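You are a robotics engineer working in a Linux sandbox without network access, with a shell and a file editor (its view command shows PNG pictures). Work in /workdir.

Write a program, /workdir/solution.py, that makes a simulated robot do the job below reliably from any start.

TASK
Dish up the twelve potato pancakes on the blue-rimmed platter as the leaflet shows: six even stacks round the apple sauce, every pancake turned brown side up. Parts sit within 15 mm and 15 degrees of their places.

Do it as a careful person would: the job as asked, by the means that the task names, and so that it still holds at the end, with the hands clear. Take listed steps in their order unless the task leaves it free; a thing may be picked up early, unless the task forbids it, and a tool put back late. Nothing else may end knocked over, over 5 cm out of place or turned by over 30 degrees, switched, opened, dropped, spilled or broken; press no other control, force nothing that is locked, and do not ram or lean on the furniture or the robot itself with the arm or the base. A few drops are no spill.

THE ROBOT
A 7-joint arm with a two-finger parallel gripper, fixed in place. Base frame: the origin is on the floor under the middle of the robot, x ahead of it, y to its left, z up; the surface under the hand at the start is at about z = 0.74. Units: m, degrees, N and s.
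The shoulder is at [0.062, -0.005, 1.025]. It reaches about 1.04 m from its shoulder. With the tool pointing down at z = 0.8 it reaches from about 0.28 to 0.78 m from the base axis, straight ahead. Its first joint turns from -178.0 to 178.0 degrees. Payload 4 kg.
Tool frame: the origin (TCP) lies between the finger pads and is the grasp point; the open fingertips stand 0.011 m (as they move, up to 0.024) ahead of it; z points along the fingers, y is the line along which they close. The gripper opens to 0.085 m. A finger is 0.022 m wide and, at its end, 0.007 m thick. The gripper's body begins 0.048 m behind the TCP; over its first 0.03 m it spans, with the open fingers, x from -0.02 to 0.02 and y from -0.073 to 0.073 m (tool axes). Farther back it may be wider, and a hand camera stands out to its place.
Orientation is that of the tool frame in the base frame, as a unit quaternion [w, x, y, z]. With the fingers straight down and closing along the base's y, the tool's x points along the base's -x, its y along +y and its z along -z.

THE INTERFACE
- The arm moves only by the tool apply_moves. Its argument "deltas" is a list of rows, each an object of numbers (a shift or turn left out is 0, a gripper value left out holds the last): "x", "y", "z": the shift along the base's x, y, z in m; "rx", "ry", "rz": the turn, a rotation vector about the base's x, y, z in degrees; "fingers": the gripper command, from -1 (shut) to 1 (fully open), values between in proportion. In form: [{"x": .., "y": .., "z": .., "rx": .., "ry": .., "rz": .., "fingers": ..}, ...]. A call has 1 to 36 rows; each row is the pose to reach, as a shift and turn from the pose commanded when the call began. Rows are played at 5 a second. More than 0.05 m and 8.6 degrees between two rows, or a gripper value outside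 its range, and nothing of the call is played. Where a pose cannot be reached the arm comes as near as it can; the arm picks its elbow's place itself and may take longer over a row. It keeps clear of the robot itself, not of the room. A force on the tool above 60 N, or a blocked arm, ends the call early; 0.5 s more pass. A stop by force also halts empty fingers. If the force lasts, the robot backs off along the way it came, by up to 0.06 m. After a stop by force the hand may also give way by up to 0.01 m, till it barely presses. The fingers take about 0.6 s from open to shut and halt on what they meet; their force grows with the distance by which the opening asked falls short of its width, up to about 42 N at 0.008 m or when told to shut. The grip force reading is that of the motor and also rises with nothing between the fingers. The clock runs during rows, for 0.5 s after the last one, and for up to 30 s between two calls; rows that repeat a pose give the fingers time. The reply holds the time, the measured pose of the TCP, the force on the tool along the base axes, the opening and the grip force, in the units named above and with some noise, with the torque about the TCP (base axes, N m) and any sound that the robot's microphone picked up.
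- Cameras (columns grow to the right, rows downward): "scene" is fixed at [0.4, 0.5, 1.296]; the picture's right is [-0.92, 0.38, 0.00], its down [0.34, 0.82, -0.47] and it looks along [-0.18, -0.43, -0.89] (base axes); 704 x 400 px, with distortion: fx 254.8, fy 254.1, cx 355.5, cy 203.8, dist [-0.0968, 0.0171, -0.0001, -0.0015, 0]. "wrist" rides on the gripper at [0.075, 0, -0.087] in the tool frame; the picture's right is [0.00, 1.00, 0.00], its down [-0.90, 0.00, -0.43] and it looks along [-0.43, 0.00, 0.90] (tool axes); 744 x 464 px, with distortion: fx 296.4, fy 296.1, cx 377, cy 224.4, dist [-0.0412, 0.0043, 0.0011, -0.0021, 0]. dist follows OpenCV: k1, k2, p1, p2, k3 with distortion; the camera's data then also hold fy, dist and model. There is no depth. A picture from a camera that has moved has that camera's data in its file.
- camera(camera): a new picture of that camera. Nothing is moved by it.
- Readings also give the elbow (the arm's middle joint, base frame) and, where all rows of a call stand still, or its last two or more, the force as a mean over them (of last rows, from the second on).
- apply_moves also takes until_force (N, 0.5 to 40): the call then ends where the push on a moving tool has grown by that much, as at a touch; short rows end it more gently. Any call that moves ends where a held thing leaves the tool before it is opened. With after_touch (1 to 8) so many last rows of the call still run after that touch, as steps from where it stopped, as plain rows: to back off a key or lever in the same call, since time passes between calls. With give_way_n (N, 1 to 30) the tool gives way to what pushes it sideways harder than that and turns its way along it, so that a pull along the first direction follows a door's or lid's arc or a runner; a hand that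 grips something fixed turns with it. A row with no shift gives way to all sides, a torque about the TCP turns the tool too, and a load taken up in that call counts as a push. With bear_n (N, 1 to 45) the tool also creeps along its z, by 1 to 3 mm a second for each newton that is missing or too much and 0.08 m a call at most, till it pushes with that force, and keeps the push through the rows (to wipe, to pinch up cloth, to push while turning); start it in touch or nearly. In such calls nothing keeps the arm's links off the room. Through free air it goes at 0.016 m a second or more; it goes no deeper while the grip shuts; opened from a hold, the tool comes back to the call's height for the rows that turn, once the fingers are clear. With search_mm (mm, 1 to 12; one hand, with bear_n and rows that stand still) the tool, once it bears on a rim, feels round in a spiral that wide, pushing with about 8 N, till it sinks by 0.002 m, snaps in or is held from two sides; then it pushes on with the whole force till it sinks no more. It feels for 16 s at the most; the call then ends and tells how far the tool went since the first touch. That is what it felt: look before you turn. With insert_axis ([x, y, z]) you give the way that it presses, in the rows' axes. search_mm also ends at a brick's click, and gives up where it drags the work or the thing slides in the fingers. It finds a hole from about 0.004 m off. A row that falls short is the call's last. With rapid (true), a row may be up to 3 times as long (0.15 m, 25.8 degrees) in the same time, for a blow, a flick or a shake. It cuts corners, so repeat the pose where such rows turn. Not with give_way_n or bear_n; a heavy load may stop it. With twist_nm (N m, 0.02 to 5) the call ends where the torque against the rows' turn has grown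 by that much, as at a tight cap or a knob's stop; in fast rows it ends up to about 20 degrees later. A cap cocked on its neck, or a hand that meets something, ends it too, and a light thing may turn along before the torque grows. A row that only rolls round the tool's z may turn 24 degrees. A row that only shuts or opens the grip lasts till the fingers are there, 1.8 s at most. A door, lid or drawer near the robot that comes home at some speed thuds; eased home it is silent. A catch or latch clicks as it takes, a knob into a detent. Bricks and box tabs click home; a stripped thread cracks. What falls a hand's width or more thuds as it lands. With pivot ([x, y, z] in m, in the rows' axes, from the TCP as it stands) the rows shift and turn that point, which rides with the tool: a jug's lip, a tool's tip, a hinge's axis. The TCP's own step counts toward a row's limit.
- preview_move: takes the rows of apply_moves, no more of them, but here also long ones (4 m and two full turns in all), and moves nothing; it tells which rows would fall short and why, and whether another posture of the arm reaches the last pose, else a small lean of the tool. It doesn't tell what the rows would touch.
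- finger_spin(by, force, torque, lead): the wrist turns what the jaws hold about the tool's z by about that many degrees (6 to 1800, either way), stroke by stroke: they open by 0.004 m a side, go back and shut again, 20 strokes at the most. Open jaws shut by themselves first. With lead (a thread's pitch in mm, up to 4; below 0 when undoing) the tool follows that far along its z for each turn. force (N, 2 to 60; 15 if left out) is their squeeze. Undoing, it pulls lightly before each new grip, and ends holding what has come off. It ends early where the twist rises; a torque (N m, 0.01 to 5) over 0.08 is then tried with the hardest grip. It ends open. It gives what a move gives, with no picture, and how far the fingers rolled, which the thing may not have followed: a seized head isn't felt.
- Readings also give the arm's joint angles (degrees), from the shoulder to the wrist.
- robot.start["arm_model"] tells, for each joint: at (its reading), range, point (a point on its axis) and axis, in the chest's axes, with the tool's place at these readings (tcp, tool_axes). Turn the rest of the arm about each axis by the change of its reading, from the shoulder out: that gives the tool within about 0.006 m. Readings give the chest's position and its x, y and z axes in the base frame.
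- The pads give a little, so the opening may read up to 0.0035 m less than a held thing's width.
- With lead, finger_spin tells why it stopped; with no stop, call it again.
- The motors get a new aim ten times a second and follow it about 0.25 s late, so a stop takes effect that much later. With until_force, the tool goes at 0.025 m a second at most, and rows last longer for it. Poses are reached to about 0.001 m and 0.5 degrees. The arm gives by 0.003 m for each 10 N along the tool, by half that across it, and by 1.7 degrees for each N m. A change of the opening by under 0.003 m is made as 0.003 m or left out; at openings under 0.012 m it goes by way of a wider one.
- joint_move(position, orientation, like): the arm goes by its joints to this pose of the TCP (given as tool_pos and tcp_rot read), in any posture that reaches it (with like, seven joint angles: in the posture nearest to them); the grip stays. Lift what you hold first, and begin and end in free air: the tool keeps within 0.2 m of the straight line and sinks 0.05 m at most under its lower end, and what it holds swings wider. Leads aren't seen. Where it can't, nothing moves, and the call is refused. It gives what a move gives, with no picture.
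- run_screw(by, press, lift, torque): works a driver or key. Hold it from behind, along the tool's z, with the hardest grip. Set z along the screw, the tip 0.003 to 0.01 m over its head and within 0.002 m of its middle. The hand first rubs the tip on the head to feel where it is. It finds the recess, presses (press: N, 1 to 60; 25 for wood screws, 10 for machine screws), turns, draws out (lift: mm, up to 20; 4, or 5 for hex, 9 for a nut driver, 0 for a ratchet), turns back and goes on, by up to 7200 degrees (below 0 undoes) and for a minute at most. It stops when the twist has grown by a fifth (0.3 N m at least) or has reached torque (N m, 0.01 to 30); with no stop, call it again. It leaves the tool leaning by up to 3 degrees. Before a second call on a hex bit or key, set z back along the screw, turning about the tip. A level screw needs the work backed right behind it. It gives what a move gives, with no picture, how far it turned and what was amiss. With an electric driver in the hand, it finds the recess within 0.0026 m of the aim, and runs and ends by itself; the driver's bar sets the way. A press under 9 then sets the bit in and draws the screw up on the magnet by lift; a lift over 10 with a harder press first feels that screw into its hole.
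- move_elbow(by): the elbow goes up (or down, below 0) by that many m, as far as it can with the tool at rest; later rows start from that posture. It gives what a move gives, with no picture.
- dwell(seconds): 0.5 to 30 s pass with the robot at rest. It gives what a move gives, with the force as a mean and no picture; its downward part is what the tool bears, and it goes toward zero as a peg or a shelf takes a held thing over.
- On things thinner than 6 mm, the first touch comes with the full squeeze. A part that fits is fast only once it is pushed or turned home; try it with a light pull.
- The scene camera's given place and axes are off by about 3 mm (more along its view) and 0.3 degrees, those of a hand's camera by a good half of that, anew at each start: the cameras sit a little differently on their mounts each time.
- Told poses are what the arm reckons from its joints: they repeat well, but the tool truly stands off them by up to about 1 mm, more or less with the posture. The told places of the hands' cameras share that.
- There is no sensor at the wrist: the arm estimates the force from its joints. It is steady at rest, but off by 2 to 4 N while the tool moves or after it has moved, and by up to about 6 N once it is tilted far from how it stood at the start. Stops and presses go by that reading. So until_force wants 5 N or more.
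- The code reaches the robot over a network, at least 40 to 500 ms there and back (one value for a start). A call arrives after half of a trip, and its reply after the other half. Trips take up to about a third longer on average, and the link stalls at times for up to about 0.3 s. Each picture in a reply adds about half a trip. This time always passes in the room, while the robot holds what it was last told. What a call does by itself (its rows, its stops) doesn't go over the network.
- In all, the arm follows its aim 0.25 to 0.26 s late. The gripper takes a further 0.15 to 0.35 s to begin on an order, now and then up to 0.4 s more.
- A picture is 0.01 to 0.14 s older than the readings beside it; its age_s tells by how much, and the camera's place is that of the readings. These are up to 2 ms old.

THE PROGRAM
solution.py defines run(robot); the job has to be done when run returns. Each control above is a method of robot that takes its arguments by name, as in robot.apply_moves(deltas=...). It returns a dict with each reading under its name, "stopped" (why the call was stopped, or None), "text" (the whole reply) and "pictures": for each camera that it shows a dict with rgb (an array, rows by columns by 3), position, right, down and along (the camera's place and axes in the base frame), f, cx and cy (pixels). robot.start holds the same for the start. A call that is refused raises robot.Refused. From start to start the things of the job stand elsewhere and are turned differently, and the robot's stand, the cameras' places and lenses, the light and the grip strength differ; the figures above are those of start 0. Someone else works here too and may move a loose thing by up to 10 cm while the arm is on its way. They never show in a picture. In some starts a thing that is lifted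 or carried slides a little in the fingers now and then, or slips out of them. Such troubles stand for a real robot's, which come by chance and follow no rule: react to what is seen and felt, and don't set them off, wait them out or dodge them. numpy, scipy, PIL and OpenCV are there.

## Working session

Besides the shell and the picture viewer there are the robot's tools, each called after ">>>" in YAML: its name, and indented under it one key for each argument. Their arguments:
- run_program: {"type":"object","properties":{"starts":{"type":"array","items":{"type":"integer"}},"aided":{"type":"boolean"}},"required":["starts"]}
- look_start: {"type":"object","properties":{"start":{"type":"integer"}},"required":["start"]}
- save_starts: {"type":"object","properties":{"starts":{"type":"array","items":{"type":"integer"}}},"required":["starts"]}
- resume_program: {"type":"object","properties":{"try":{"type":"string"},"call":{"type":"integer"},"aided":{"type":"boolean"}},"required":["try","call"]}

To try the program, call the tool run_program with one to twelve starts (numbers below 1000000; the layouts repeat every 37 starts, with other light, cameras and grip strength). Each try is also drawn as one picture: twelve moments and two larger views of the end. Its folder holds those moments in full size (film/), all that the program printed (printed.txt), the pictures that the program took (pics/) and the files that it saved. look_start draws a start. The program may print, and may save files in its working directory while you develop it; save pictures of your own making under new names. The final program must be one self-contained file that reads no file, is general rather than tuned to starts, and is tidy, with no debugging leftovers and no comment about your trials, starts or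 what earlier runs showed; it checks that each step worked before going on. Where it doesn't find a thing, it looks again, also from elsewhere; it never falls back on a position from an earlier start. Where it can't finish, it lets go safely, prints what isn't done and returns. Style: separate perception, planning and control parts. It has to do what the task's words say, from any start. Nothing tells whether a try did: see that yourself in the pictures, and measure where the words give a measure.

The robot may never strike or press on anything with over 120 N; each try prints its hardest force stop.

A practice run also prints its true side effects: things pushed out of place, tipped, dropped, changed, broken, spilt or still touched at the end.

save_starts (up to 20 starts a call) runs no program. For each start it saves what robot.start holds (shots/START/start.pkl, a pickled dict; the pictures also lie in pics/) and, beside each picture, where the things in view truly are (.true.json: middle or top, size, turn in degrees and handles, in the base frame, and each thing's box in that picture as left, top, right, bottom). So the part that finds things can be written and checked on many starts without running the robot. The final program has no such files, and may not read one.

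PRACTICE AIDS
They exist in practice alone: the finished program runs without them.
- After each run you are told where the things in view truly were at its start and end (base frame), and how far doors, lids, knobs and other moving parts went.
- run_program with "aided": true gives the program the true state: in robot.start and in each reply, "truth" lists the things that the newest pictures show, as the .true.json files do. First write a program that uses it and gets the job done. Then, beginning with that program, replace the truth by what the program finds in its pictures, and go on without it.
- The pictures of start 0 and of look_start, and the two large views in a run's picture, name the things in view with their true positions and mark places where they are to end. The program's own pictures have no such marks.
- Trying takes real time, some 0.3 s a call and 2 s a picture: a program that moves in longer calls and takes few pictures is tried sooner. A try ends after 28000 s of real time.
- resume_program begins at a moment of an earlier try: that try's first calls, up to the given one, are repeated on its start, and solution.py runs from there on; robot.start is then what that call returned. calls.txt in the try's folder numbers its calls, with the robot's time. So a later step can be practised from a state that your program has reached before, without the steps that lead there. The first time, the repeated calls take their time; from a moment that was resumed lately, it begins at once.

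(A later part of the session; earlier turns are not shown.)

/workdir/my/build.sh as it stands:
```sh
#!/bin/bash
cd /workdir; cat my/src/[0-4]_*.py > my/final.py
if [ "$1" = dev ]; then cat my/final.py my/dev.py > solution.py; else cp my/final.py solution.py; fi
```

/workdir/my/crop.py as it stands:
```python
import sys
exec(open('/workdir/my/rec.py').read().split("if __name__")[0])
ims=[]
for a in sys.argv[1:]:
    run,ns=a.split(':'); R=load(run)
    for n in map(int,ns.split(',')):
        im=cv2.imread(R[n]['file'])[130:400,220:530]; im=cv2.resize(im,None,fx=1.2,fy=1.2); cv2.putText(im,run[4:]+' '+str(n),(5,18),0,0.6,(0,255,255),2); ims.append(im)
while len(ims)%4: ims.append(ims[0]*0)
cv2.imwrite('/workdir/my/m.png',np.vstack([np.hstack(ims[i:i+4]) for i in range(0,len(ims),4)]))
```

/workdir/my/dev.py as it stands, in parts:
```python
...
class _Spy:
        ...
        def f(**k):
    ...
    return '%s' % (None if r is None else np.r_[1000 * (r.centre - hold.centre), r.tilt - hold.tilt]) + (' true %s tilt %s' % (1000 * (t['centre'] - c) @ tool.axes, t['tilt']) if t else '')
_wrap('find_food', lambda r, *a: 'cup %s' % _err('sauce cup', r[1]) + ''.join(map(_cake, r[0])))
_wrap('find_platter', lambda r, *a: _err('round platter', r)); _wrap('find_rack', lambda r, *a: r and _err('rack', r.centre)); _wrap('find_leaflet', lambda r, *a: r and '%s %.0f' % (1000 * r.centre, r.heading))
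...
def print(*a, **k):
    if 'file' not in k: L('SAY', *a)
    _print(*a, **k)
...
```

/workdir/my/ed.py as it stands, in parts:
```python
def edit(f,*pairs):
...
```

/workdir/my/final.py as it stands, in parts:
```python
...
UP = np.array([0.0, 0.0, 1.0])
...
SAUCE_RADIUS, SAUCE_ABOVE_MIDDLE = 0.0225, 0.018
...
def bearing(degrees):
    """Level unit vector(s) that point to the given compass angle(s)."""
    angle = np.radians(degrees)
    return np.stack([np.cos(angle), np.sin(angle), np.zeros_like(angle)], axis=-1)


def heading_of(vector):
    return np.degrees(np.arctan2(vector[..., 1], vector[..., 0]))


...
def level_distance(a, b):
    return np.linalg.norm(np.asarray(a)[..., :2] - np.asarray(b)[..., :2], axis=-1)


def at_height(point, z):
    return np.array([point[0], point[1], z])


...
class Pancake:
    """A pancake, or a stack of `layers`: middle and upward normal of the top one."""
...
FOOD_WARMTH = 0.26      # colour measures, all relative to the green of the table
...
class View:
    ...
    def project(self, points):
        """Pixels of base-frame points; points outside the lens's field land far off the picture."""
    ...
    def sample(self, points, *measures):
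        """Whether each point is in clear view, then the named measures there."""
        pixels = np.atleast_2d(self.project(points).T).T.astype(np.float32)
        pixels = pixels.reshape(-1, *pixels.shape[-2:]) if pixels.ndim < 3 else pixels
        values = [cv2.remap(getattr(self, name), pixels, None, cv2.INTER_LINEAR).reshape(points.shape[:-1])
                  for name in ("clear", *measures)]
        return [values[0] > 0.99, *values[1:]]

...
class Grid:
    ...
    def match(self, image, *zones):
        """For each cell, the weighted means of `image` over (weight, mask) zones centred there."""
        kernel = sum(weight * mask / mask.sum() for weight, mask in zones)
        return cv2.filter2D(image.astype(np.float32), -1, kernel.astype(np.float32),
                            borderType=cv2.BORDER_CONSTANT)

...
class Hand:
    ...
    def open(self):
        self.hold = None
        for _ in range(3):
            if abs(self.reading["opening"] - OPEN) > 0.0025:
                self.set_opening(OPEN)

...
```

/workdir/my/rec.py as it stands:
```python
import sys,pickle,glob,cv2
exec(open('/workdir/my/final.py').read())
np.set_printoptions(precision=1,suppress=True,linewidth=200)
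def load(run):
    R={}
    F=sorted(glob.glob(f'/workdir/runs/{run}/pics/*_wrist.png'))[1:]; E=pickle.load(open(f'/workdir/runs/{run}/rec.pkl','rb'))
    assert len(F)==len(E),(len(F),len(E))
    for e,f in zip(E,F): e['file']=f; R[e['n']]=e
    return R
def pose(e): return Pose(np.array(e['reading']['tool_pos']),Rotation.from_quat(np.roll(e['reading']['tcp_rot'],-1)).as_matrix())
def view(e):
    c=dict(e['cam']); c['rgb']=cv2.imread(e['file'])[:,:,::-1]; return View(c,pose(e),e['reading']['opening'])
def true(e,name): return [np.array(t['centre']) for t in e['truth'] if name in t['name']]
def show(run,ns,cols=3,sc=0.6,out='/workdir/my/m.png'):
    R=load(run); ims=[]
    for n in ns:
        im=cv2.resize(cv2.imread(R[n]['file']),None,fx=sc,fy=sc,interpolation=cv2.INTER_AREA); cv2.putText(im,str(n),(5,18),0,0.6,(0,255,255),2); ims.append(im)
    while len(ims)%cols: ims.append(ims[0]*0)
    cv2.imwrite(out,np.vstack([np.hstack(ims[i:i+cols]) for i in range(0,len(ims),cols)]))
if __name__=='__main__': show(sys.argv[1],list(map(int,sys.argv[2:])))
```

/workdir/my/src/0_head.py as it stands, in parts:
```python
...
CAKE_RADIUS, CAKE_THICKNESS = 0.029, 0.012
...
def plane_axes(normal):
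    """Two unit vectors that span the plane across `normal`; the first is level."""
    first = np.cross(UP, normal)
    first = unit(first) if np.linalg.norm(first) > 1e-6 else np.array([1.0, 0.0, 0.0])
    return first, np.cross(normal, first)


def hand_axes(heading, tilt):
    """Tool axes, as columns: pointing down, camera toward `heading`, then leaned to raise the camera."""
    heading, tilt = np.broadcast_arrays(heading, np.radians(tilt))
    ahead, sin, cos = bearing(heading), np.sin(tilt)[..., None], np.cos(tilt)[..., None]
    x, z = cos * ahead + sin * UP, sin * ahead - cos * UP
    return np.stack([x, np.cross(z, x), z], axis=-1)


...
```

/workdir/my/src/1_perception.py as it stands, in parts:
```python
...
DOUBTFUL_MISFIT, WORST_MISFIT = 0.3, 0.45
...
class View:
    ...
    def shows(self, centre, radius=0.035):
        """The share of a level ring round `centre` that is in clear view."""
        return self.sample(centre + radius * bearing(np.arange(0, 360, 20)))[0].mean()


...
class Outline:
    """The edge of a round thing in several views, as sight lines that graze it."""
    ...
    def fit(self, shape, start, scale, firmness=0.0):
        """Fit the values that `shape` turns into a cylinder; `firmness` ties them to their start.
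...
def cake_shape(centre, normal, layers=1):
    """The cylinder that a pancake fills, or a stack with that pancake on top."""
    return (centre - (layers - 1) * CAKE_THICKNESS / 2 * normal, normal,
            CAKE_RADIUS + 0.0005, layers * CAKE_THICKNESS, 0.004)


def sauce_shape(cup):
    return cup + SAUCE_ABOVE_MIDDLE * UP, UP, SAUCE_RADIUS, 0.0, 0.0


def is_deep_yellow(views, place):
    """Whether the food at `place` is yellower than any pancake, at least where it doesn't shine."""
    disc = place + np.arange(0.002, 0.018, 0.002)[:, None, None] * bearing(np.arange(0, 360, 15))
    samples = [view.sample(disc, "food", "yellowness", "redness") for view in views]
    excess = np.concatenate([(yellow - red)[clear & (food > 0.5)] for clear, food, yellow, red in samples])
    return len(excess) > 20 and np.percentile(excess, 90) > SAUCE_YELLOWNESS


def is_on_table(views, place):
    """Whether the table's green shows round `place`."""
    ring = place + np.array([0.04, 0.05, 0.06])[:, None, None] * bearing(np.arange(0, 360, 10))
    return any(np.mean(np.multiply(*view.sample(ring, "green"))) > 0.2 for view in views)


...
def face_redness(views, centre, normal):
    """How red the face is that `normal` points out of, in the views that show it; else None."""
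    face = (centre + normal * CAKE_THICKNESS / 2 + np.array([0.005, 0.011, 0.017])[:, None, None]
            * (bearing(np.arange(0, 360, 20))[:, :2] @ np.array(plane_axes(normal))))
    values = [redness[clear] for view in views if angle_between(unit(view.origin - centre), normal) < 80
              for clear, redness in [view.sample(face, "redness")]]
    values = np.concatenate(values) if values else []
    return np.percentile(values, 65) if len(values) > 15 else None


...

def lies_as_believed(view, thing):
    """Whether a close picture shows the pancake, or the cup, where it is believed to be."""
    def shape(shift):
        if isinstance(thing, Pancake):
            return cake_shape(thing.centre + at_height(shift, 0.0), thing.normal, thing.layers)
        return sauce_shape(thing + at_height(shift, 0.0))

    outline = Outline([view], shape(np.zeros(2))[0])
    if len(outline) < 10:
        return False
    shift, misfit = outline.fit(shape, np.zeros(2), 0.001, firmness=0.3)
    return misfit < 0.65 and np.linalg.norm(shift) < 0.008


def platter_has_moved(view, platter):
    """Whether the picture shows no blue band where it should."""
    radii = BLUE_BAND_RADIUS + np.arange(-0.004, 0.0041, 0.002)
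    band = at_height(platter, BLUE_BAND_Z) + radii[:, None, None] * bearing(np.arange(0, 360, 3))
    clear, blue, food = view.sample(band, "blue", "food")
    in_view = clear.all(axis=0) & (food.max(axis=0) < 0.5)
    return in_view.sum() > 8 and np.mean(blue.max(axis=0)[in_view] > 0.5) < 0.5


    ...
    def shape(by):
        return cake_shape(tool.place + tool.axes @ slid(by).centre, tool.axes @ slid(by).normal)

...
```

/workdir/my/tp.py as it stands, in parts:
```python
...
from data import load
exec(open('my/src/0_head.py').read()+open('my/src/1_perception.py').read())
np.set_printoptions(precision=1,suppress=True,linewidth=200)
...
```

View /workdir/my/m.png

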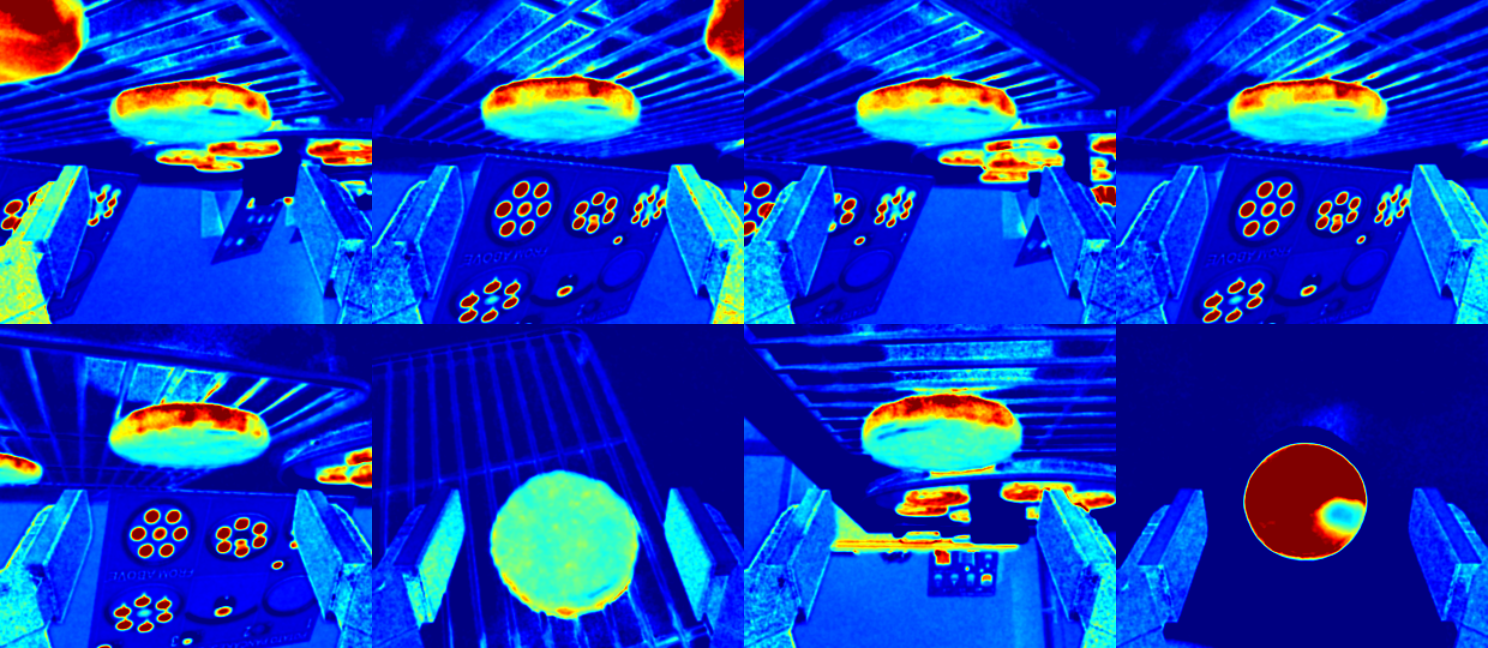

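```bash
cd /workdir; python3 - <<'E'
import sys
sys.path.insert(0,'my'); from ed import edit
edit('src/1_perception.py',
("""            return cake_shape(thing.centre + at_height(shift, 0.0), thing.normal, thing.layers)
        return sauce_shape(thing + at_height(shift, 0.0))

    outline = Outline([view], shape(np.zeros(2))[0])""","""            return cake_shape(thing.centre + shift, thing.normal, thing.layers)
        return sauce_shape(thing + shift)

    outline = Outline([view], shape(np.zeros(3))[0])"""),
("outline.fit(shape, np.zeros(2), 0.001, firmness=0.3)","outline.fit(shape, np.zeros(3), 0.001, firmness=0.5)"))
E
my/build.sh dev; cat > my/tl2.py <<'E'
import sys,glob
exec(open('/workdir/my/rec.py').read().split("if __name__")[0])
for d in sorted(glob.glob('/workdir/runs/'+sys.argv[1])):
    run=d.split('/')[-1]; R=load(run); out=[]
    for n,e in R.items():
        if 'pick' not in e['caller']: continue
        v=view(e); p=pose(e)
        c=min(true(e,'fried'),key=lambda c:np.linalg.norm(c-p.place))
        if level_distance(c,p.place)>0.03: continue
        o=Outline([v],c)
        if len(o)<10: out.append('%d:few'%n); continue
        sh,mis=o.fit(lambda s:cake_shape(c+s,UP),np.zeros(3),0.001,firmness=0.5)
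        # displaced belief
        passed=[lies_as_believed(v,Pancake(c+r*bearing(a),UP)) for r in (0.012,0.02) for a in (0.,90.,180.,270.)]
        out.append('%.1f/%.2f(%d,%d)'%(1000*np.linalg.norm(sh),mis,sum(passed[:4]),sum(passed[4:])))
    print(run,' '.join(out))
E
python3 my/tl2.py '011_*'
```

```text
011_start1 1.3/0.11(0,0) 0.5/0.17(0,0) 1.0/0.09(0,0) 1.3/0.13(0,0) 0.9/0.18(0,0) 0.5/0.14(0,0) 1.2/0.08(0,0) 2.1/0.52(1,0) 0.6/0.18(0,0) 1.2/0.51(4,2) 1.1/0.06(0,0) 0.8/0.26(2,1) 0.3/0.14(0,0) 1.4/0.25(4,2) 0.9/0.09(0,0) 1.6/0.23(3,4) 0.5/0.18(0,0) 0.9/0.10(0,0)
011_start2 2.8/0.10(0,0) 2.1/0.23(0,0) 2.2/0.10(0,0) 2.6/0.11(0,0) 3.4/0.15(0,0) 1.6/0.76(0,0) 1.6/0.04(0,0) 2.4/0.47(3,2) 0.8/0.57(3,0) 2.7/0.22(0,0) 2.3/0.29(1,1) 3.3/0.23(0,0) 2.3/0.32(2,4) 2.5/0.24(2,2) 2.7/0.08(0,0) 2.9/0.08(0,0) 2.4/0.43(3,1) 2.3/0.31(2,3) 2.4/0.27(2,1) 3.0/0.07(0,0) 1.1/0.23(0,0) 1.9/0.46(3,1) 2.4/0.07(0,0)
011_start22 2.4/0.16(0,0) 2.1/0.39(2,1) 1.6/0.18(0,0) 4.6/0.59(2,0) 1.1/0.06(0,0) 3.1/0.46(2,0) 0.6/0.18(0,0) 0.7/0.53(1,1) 1.1/0.05(0,0) 1.4/0.41(2,2) 1.3/0.13(0,0) 2.0/0.55(2,0) 1.0/0.18(1,0) 0.9/0.27(1,2) 0.6/0.07(0,0) 1.6/0.27(1,1) 1.3/0.16(0,0)
011_start3 1.1/0.07(0,0) 1.4/0.09(0,0) 1.4/0.05(0,0) 1.9/0.35(1,0) 1.5/0.13(0,0) 0.9/0.16(0,0) 0.7/0.50(1,0) 0.9/0.23(0,0) 0.8/0.46(2,2) 1.5/0.04(0,0) 1.3/0.57(2,1) 0.7/0.12(0,0) 3.3/0.49(2,1) 0.9/0.26(2,2) 1.1/0.06(0,0) 1.2/0.27(2,1) 1.0/0.09(0,0)
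011_start32 1.1/0.10(0,0) 1.1/0.06(0,0) 1.5/0.07(0,0) 1.2/0.19(0,0) 8.1/0.50(4,0) 1.1/0.35(1,0) 0.8/0.08(0,0) 1.5/0.52(2,2) 0.8/0.06(0,0) 0.4/0.28(2,2) 1.6/0.13(0,0) 0.6/0.47(2,1) 1.7/0.06(0,0) 1.7/0.23(2,3) 0.7/0.10(0,0) 0.9/0.24(2,2) 1.2/0.15(0,0) 1.3/0.10(0,0)
011_start4 2.1/0.15(0,0) 2.0/0.10(0,0) 2.7/0.07(0,0) 2.6/0.15(0,0) 2.7/0.27(0,0) 2.4/0.14(0,0) 3.6/0.49(3,0) 1.5/0.11(0,0) 2.3/0.35(0,0) 1.0/0.47(3,2) 2.0/0.09(0,0) 1.0/0.59(1,0) 2.7/0.07(0,0) 1.2/0.34(2,2) 2.2/0.14(0,0) 1.3/0.29(2,2) 1.7/0.10(0,0) 2.1/0.10(0,0)
```

```bash
cd /workdir; cat > my/tl2.py <<'E'
import sys,glob,re
exec(open('/workdir/my/rec.py').read().split("if __name__")[0])
def share(v,c,r=0.024):
    clear,w=v.sample(c+r*bearing(np.arange(0,360,6)),'warmth')
    return np.mean(w[clear]>0.24) if clear.sum()>20 else -1
for d in sorted(glob.glob('/workdir/runs/'+sys.argv[1])):
    run=d.split('/')[-1]; R=load(run); out=[]
    L=open(d+'/log.txt').read().split('\n'); bel={}; cur=[]
    for l in L:
        if 'find_food' in l: cur=[]
        m=re.match(r'\s+\[(.*?)\] L',l)
        if m: cur.append(np.array(m[1].split(),float)/1000)
        if 'lies_as' in l: bel[int(l.split()[0])]=list(cur)
    for n,e in R.items():
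        if 'pick' not in e['caller'] or not bel[n]: continue
        v=view(e); p=pose(e)
        c=min(bel[n],key=lambda c:np.linalg.norm(c-p.place))
        t=min(true(e,'fried'),key=lambda c:np.linalg.norm(c-p.place))
        if level_distance(c,p.place)>0.03: continue
        hd=heading_of(p.axes[:,1])+90
        passed=[share(v,c+r*bearing(a+hd))>0.85 for r in (0.012,0.02) for a in (0.,180.,90.,270.)]
        out.append('%d:%.0f/%.2f(%s)'%(n,1000*level_distance(c,t),share(v,c),''.join('x' if q else '.' for q in passed)))
    print(run,' '.join(out))
E
python3 my/tl2.py '011_*'
```

```text
011_start1 38:1/1.00(........) 58:0/0.80(........) 78:1/1.00(........) 99:2/1.00(........) 120:0/0.97(........) 140:0/0.82(........) 160:0/1.00(........) 182:1/1.00(.x...x..) 201:1/0.95(........) 221:1/1.00(xx...x..) 240:1/1.00(........) 268:0/1.00(.x...x..) 288:0/0.88(........) 308:1/1.00(xx...x..) 327:1/1.00(........) 347:0/1.00(xx...x..) 367:1/0.97(........) 387:1/1.00(........)
011_start2 39:2/1.00(........) 59:2/0.83(........) 79:2/1.00(........) 99:2/0.98(........) 127:3/0.98(........) 148:3/1.00(xx..xx..) 170:2/1.00(........) 192:2/1.00(.x...x..) 214:3/1.00(.x...x..) 235:3/1.00(........) 255:2/1.00(.x...x..) 275:3/0.85(........) 296:2/1.00(.x...x..) 318:3/1.00(.x...x..) 338:3/1.00(........) 358:2/1.00(........) 379:2/1.00(.x...x..) 402:2/1.00(.x...x..) 425:1/1.00(.x...x..) 447:1/1.00(........) 466:2/0.85(........) 486:2/1.00(.x...x..) 505:2/1.00(........)
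011_start22 40:2/1.00(........) 60:2/1.00(.x...x..) 80:1/0.95(........) 100:1/0.58(........) 120:1/1.00(.x......) 142:1/0.85(........) 163:1/0.87(........) 183:1/1.00(xx...x..) 201:1/1.00(.x......) 221:1/1.00(xx...x..) 241:1/0.97(........) 261:1/1.00(xx...x..) 279:2/0.95(........) 299:1/1.00(xx...x..) 318:1/0.98(........) 338:1/1.00(xx...x..) 359:1/1.00(........)
011_start3 38:1/1.00(........) 59:1/1.00(........) 79:2/1.00(........) 99:1/1.00(.x......) 120:2/1.00(........) 142:1/0.93(........) 164:1/1.00(xx...x..) 185:1/0.90(........) 205:1/1.00(xx...x..) 224:1/1.00(........) 244:2/1.00(xx...x..) 263:1/1.00(........) 283:1/1.00(xx...x..) 304:1/1.00(xx...x..) 323:1/1.00(........) 343:1/1.00(xx...x..) 363:1/0.95(........)
011_start32 38:2/0.98(........) 59:2/1.00(........) 80:1/1.00(........) 100:54/0.07(........) 122:1/1.00(........) 142:1/0.73(........) 164:1/1.00(.x......) 186:1/0.93(........) 206:1/1.00(xx...x..) 224:1/1.00(........) 244:1/1.00(xx...x..) 261:1/0.88(........) 283:1/1.00(xx...x..) 303:1/1.00(........) 323:1/1.00(xx...x..) 342:1/1.00(........) 364:1/1.00(xx...x..) 383:1/1.00(........) 411:2/1.00(........)
011_start4 38:3/1.00(........) 59:2/1.00(........) 88:3/1.00(........) 108:2/1.00(........) 128:2/1.00(........) 148:3/0.95(........) 170:2/0.75(........) 192:2/0.85(........) 209:2/0.90(........) 229:2/1.00(xx...x..) 248:2/1.00(........) 270:2/1.00(xx...x..) 288:2/1.00(........) 308:3/1.00(xx...x..) 327:2/0.95(........) 347:2/1.00(xx...x..) 368:1/1.00(........) 388:2/1.00(........)
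```

```bash
cd /workdir; python3 - <<'E'
import sys
sys.path.insert(0,'my'); from ed import edit
edit('src/1_perception.py',
("def lies_as_believed(view, thing):","def platter_has_moved",'''def lies_as_believed(view, thing):
    """Whether a close picture shows the pancake, or the cup, where it is believed to be.

    Either food fills that place, or, where glare hides that, its outline is found there.
    """
    centre, normal, radius, *rest = (cake_shape(thing.centre, thing.normal, thing.layers)
                                     if isinstance(thing, Pancake) else sauce_shape(thing))
    clear, food = view.sample(disc_points(centre, normal, radius - 0.005), "food")
    if clear.mean() > 0.4 and food[clear].mean() > 0.95:
        return True
    outline = Outline([view], centre)
    if len(outline) < 10:
        return False
    shift, misfit = outline.fit(lambda by: (centre + by, normal, radius, *rest), np.zeros(3), 0.001, firmness=0.5)
    return misfit < WORST_MISFIT and np.linalg.norm(shift) < 0.008


'''),
("""    disc = place + np.arange(0.002, 0.018, 0.002)[:, None, None] * bearing(np.arange(0, 360, 15))
""","""    disc = disc_points(place, UP, *np.arange(0.002, 0.018, 0.002))
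"""),
("""    ring = place + np.array([0.04, 0.05, 0.06])[:, None, None] * bearing(np.arange(0, 360, 10))
""","""    ring = disc_points(place, UP, 0.04, 0.05, 0.06)
"""),
("""    face = (centre + normal * CAKE_THICKNESS / 2 + np.array([0.005, 0.011, 0.017])[:, None, None]
            * (bearing(np.arange(0, 360, 20))[:, :2] @ np.array(plane_axes(normal))))
""","""    face = disc_points(centre + normal * CAKE_THICKNESS / 2, normal, 0.005, 0.011, 0.017)
"""),
("if len(values) > 15 else None","if len(values) > 30 else None"),
("return len(excess) > 20 and","return len(excess) > 30 and"),
("self.sample(centre + radius * bearing(np.arange(0, 360, 20)))[0].mean()","self.sample(disc_points(centre, UP, radius))[0].mean()"),
)
edit('src/0_head.py',("def hand_axes(heading, tilt):",'''def disc_points(centre, normal, *radii):
    """Points on circles of the given radii round `centre`, in the plane across `normal`."""
    spokes = bearing(np.arange(0, 360, 10))[:, :2] @ np.array(plane_axes(normal))
    return centre + np.array(radii)[:, None, None] * spokes


def hand_axes(heading, tilt):'''))
E
my/build.sh dev; cat my/ed.py; grep -n "def platter_has_moved" -A3 my/src/1_perception.py
python3 - <<'E'
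s=open('/workdir/my/tl2.py').read()
s=s.replace("share(v,c+r*bearing(a+hd))>0.85 for r in (0.012,0.02)","lies_as_believed(v,Pancake(c+r*bearing(a+hd),UP)) for r in (0.015,0.035)").replace("share(v,c),''","lies_as_believed(v,Pancake(c,UP)),''").replace("%.2f(","%d(").replace("(%s)'%(n,","%s'%(n,").replace("else '.' for q in passed)","else '.' for q in passed).replace('........','')")
open('/workdir/my/tl2.py','w').write(s)
E
python3 my/tl2.py '011_*'
```

```text
def edit(f,*pairs):
    f='/workdir/my/'+f; s=open(f).read()
    for p in pairs:
        if len(p)==2:
            assert p[0] in s,p[0]; s=s.replace(p[0],p[1])
        else:
            a=s.index(p[0]); b=s.index(p[1],a) if p[1] else len(s); s=s[:a]+p[2]+s[b:]
    open(f,'w').write(s)
420:def platter_has_moved(view, platter):
421-    """Whether the picture shows no blue band where it should."""
422-    radii = BLUE_BAND_RADIUS + np.arange(-0.004, 0.0041, 0.002)
423-    band = at_height(platter, BLUE_BAND_Z) + radii[:, None, None] * bearing(np.arange(0, 360, 3))
011_start1 38:1/1 58:0/1 78:1/1 99:2/1 120:0/1 140:0/1 160:0/1 182:1/0.x...... 201:1/1 221:1/1xx...... 240:1/1 268:0/1.x...... 288:0/1 308:1/1xx.x.... 327:1/1 347:0/1xx...... 367:1/1 387:1/1
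011_start2 39:2/1 59:2/1 79:2/1 99:2/1 127:3/1 148:3/0.....x.. 170:2/1 192:2/1xx...x.. 214:3/0.x...... 235:3/1 255:2/1xx...... 275:3/1 296:2/1.x...x.. 318:3/1xx...x.. 338:3/1 358:2/1 379:2/1xx...x.. 402:2/1.x...x.. 425:1/1xx...x.. 447:1/1 466:2/1 486:2/0x....... 505:2/1
011_start22 40:2/1 60:2/1.x...... 80:1/1 100:1/0 120:1/1 142:1/0 163:1/1 183:1/1xx...... 201:1/1 221:1/1x....... 241:1/1 261:1/0xx...... 279:2/1 299:1/1xx...... 318:1/1 338:1/1xx...... 359:1/1
011_start3 38:1/1 59:1/1 79:2/1 99:1/1.x...... 120:2/1 142:1/1 164:1/1.x...... 185:1/1 205:1/1xx...x.. 224:1/1 244:2/1.x...... 263:1/1 283:1/1xx...... 304:1/1xx...... 323:1/1 343:1/1xx...... 363:1/1
011_start32 38:2/1 59:2/1 80:1/1 100:54/0 122:1/1 142:1/0 164:1/1.x...... 186:1/1 206:1/0xx...... 224:1/1 244:1/1xx...... 261:1/1 283:1/0xx...... 303:1/1 323:1/1xx...... 342:1/1 364:1/1xx...... 383:1/1 411:2/1
011_start4 38:3/1 59:2/1 88:3/1 108:2/1 128:2/1 148:3/1 170:2/0 192:2/1 209:2/1 229:2/1xx...... 248:2/1 270:2/0.x...... 288:2/1 308:3/1xx...... 327:2/1 347:2/1xx...... 368:1/1 388:2/1
```

```bash
cd /workdir; python3 my/crop.py 011_start22:100,142,261 011_start32:142,206 011_start4:170,270 011_start2:148
```

```text
(no output)
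```

View /workdir/my/m.png

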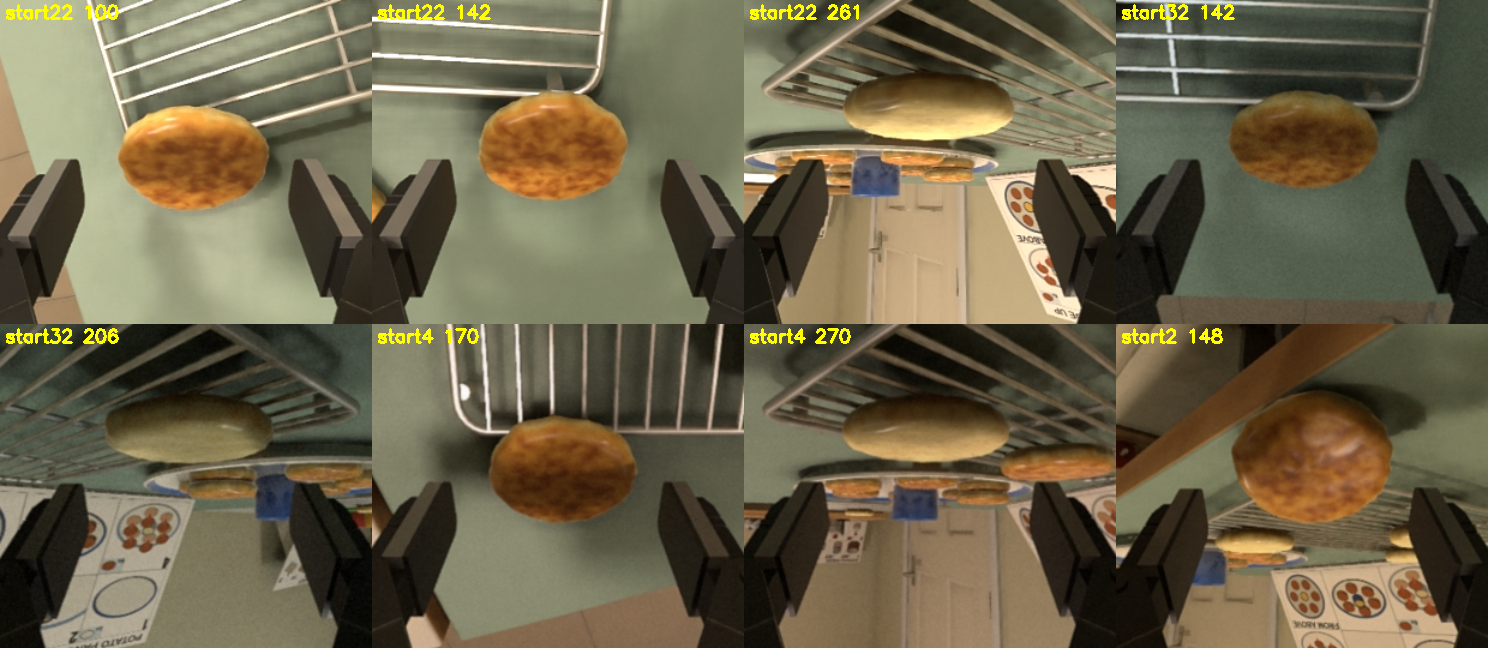

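```bash
cd /workdir; cat > my/tl2.py <<'E'
import sys,glob,re
exec(open('/workdir/my/rec.py').read().split("if __name__")[0])
def share(v,c,nrm,r=0.024):
    clear,w=v.sample(disc_points(c,nrm,r),'warmth')
    return np.mean(w[clear]>FOOD_WARMTH) if clear.mean()>0.4 else -1
for d in sorted(glob.glob('/workdir/runs/'+sys.argv[1])):
    run=d.split('/')[-1]; R=load(run); out=[]
    L=open(d+'/log.txt').read().split('\n'); bel={}; cur=[]; ht=None
    for l in L:
        if 'find_food' in l: cur=[]
        m=re.match(r'\s+\[(.*?)\] L',l)
        if m: cur.append(np.array(m[1].split(),float)/1000)
        m=re.search(r'plan_(cup|pancake).*holdtilt (\S+)',l)
        if m: ht=float(m[2]); kind=m[1]
        if 'lies_as' in l: bel[int(l.split()[0])]=list(cur),ht,kind
    for n,e in R.items():
        if 'pick' not in e['caller']: continue
        v=view(e); p=pose(e)
        if bel[n][2]=='cup':
            c=true(e,'sauce cup')[0]; out.append('CUP %.2f'%share(v,c+SAUCE_ABOVE_MIDDLE*UP,UP,0.0175)); continue
        if not bel[n][0]: continue
        c=min(bel[n][0],key=lambda c:np.linalg.norm(c-p.place)); nrm=p.axes@hand_axes(0.,bel[n][1])[2]
        t=min(true(e,'fried'),key=lambda c:np.linalg.norm(c-p.place))
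        if level_distance(c,p.place)>0.03: continue
        hd=heading_of(p.axes[:,1])+90
        passed=[share(v,c+r*bearing(a+hd),nrm)>0.8 for r in (0.015,0.035) for a in (0.,180.,90.,270.)]
        out.append('%d:%.0f/%.2f%s'%(n,1000*level_distance(c,t),share(v,c,nrm),''.join('x' if q else '.' for q in passed).replace('........','')))
    print(run,' '.join(out))
E
python3 my/tl2.py '011_*'; python3 my/tl2.py '009_*'
```

```text
011_start1 CUP 1.00 38:1/1.00 58:0/0.78 78:1/1.00 99:2/1.00 120:0/0.92 140:0/0.83 160:0/1.00 182:1/1.00.x...... 201:1/0.94 221:1/1.00.x...x.. 240:1/1.00 268:0/1.00.x...... 288:0/0.83 308:1/1.00xx...... 327:1/1.00 347:0/1.00.x...x.. 367:1/0.94 387:1/1.00
011_start2 CUP 1.00 39:2/1.00 59:2/0.81 79:2/1.00 99:2/0.97 127:3/0.97 148:3/1.00xx...x.. 170:2/1.00 192:2/1.00.x...x.. 214:3/1.00.x...... 235:3/0.97 255:2/1.00.x...... 275:3/0.83 296:2/1.00.x...x.. 318:3/1.00.x...x.. 338:3/1.00 358:2/1.00 379:2/1.00.x...x.. 402:2/1.00.x...x.. 425:1/1.00.x...x.. 447:1/1.00 466:2/0.86 486:2/1.00.x...x.. 505:2/1.00
011_start22 CUP 1.00 40:2/1.00 60:2/1.00 80:1/0.94 100:1/1.00 120:1/1.00 142:1/1.00 163:1/0.86 183:1/1.00xx...... 201:1/1.00 221:1/1.00xx...... 241:1/0.97 261:1/1.00.x...x.. 279:2/0.94 299:1/1.00xx...... 318:1/0.97 338:1/1.00.x...... 359:1/1.00
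011_start3 CUP 1.00 38:1/1.00 59:1/1.00 79:2/1.00 99:1/1.00 120:2/1.00 142:1/0.89 164:1/1.00.x...... 185:1/0.89 205:1/1.00xx...x.. 224:1/1.00 244:2/1.00xx...x.. 263:1/1.00 283:1/1.00 304:1/1.00xx...... 323:1/1.00 343:1/1.00xx...x.. 363:1/0.94
011_start32 CUP 1.00 38:2/0.97 59:2/1.00 80:1/1.00 100:54/0.06 122:1/1.00 142:1/1.00 164:1/1.00 186:1/0.92 206:1/1.00.x...x.. 224:1/1.00 244:1/1.00.x...... 261:1/0.86 283:1/1.00.x...x.. 303:1/1.00 323:1/1.00.x...... 342:1/1.00 364:1/1.00xx...... 383:1/1.00 411:2/1.00
011_start4 CUP 1.00 38:3/1.00 59:2/1.00 88:3/1.00 108:2/1.00 128:2/1.00 148:3/0.94 170:2/1.00 192:2/0.83 209:2/0.86 229:2/1.00xx...... 248:2/1.00 270:2/1.00.x...x.. 288:2/1.00 308:3/1.00xx...... 327:2/0.92 347:2/1.00xx...... 368:1/1.00 388:2/1.00Traceback (most recent call last):
  File "/workdir/my/tl2.py", line 19, in <module>
    if bel[n][2]=='cup':
       ~~~^^^
KeyError: 44
```

```bash
cd /workdir; cat > my/tl3.py <<'E'
import sys
exec(open('/workdir/my/rec.py').read().split("if __name__")[0])
ims=[]
for a in sys.argv[1:]:
    run,ns=a.split(':'); R=load(run)
    for n in map(int,ns.split(',')):
        e=R[n]; v=view(e); p=pose(e); c=min(true(e,'fried'),key=lambda c:np.linalg.norm(c-p.place))
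        im=cv2.imread(e['file']); P=disc_points(c,UP,0.024)[0]; cl,w=v.sample(P,'warmth')
        for q,k,ww in zip(v.project(P),cl,w): cv2.circle(im,tuple(np.rint(q).astype(int).tolist()),1,(0,255,0) if ww>FOOD_WARMTH else (255,0,0) if k else (0,0,255),-1)
        print(e['cam'].get('age_s'),np.round(w,2).tolist())
        ims.append(cv2.resize(im[130:400,220:530],None,fx=1.2,fy=1.2))
while len(ims)%4: ims.append(ims[0]*0)
cv2.imwrite('/workdir/my/m.png',np.vstack([np.hstack(ims[i:i+4]) for i in range(0,len(ims),4)]))
E
python3 my/tl3.py 011_start1:58,140 011_start2:59 011_start4:192
```

```text
0.029 [0.7799999713897705, 0.8299999833106995, 1.0099999904632568, 1.1399999856948853, 1.090000033378601, 1.090000033378601, 1.0800000429153442, 1.1799999475479126, 1.1200000047683716, 1.1699999570846558, 1.1100000143051147, 0.9700000286102295, 0.8299999833106995, 1.0299999713897705, 1.0399999618530273, 1.0, 0.8399999737739563, 0.7599999904632568, 0.8999999761581421, 0.7099999785423279, 0.5899999737739563, 0.4699999988079071, 0.23999999463558197, 0.36000001430511475, 0.3400000035762787, 0.23999999463558197, 0.20000000298023224, 0.1599999964237213, 0.25999999046325684, 0.25999999046325684, 0.2199999988079071, 0.20999999344348907, 0.25999999046325684, 0.44999998807907104, 0.5600000023841858, 0.7900000214576721]
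0.025 [0.2800000011920929, 0.5699999928474426, 0.8700000047683716, 1.0499999523162842, 1.149999976158142, 1.149999976158142, 1.1699999570846558, 1.0700000524520874, 1.090000033378601, 1.0099999904632568, 0.9700000286102295, 1.0199999809265137, 0.800000011920929, 0.8100000023841858, 0.8799999952316284, 0.8700000047683716, 0.9300000071525574, 0.9399999976158142, 1.059999942779541, 1.0, 0.8500000238418579, 0.8299999833106995, 0.6700000166893005, 0.36000001430511475, 0.3700000047683716, 0.5699999928474426, 0.3700000047683716, 0.23999999463558197, 0.1899999976158142, 0.18000000715255737, 0.2199999988079071, 0.27000001072883606, 0.23999999463558197, 0.20000000298023224, 0.3400000035762787, 0.49000000953674316]
0.029 [0.4399999976158142, 0.6499999761581421, 1.0800000429153442, 1.1399999856948853, 1.1100000143051147, 1.1200000047683716, 1.1299999952316284, 1.0800000429153442, 1.1200000047683716, 1.2000000476837158, 1.149999976158142, 1.2000000476837158, 1.2300000190734863, 0.949999988079071, 0.9300000071525574, 1.059999942779541, 1.1100000143051147, 1.0199999809265137, 1.0700000524520874, 1.0, 0.9399999976158142, 0.6800000071525574, 0.44999998807907104, 0.8100000023841858, 0.5600000023841858, 0.5899999737739563, 0.4000000059604645, 0.25, 0.23999999463558197, 0.20999999344348907, 0.20999999344348907, 0.20999999344348907, 0.15000000596046448, 0.20999999344348907, 0.49000000953674316, 0.5600000023841858]
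0.034 [0.4300000071525574, 0.44999998807907104, 0.46000000834465027, 0.47999998927116394, 0.47999998927116394, 0.4300000071525574, 0.4399999976158142, 0.46000000834465027, 0.4399999976158142, 0.4300000071525574, 0.41999998688697815, 0.4000000059604645, 0.4000000059604645, 0.41999998688697815, 0.38999998569488525, 0.38999998569488525, 0.2199999988079071, 0.2199999988079071, 0.3199999928474426, 0.18000000715255737, 0.18000000715255737, 0.20000000298023224, 0.1899999976158142, 0.30000001192092896, 0.3199999928474426, 0.3499999940395355, 0.3700000047683716, 0.4099999964237213, 0.4099999964237213, 0.41999998688697815, 0.4300000071525574, 0.4399999976158142, 0.46000000834465027, 0.47999998927116394, 0.4699999988079071, 0.4399999976158142]
```

View /workdir/my/m.png

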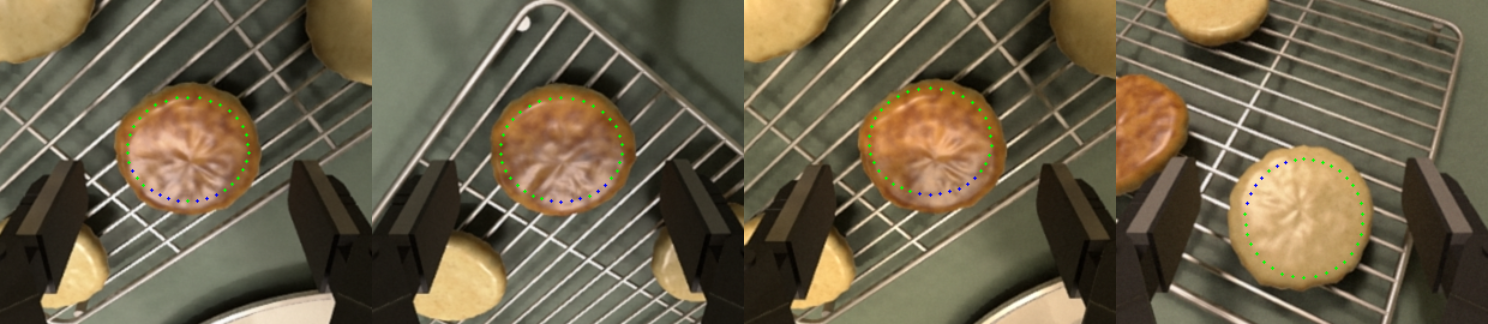

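```bash
cd /workdir; python3 - <<'E'
import sys
sys.path.insert(0,'my'); from ed import edit
edit('src/1_perception.py',
("""    clear, food = view.sample(disc_points(centre, normal, radius - 0.005), "food")
    if clear.mean() > 0.4 and food[clear].mean() > 0.95:""","""    clear, warmth = view.sample(disc_points(centre, normal, radius - 0.005), "warmth")
    if clear.mean() > 0.4 and np.mean(warmth[clear] > FOOD_WARMTH) > 0.9:"""))
s=open('/workdir/my/tl2.py').read()
s=s.replace("share(v,c+r*bearing(a+hd),nrm)>0.8","lies_as_believed(v,Pancake(c+r*bearing(a+hd),nrm))").replace("%.0f/%.2f%s","%.0f/%d%s").replace("share(v,c,nrm),''","lies_as_believed(v,Pancake(c,nrm)),''")
open('/workdir/my/tl2.py','w').write(s)
E
my/build.sh dev; python3 my/tl2.py '011_*' | sed -E 's/ [0-9]+:[0-9]\/1 / /g;s/ [0-9]+:[0-9]\/1 / /g'
```

```text
011_start1 CUP 1.00 99:2/1 182:1/1.x...... 221:1/1xx...... 268:0/1.x...... 308:1/1xx.x.... 347:0/1xx...... 387:1/1
011_start2 CUP 1.00 99:2/1 148:3/1.x...x.. 192:2/1xx...x.. 214:3/1.x...... 255:2/1xx...... 296:2/1.x...x.. 318:3/1xx...x.. 379:2/1xx...x.. 402:2/1.x...x.. 425:1/1xx...x.. 486:2/1xx...... 505:2/1
011_start22 CUP 1.00 100:1/1 183:1/1xx...... 221:1/1xx...... 261:1/1xx...... 299:1/1xx...... 338:1/1xx...... 359:1/1
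011_start3 CUP 1.00 99:1/1 164:1/1.x...... 205:1/1xx...x.. 244:2/1.x...x.. 304:1/1xx...... 343:1/1xx...... 363:1/1
011_start32 CUP 1.00 100:54/0 186:1/1 206:1/1xx...x.. 244:1/1xx...... 283:1/1xx...x.. 323:1/1xx...... 364:1/1xx...... 411:2/1
011_start4 CUP 1.00 108:2/1 192:2/1 229:2/1xx...... 270:2/1.x...... 308:3/1xx...... 347:2/1xx...... 388:2/1
```

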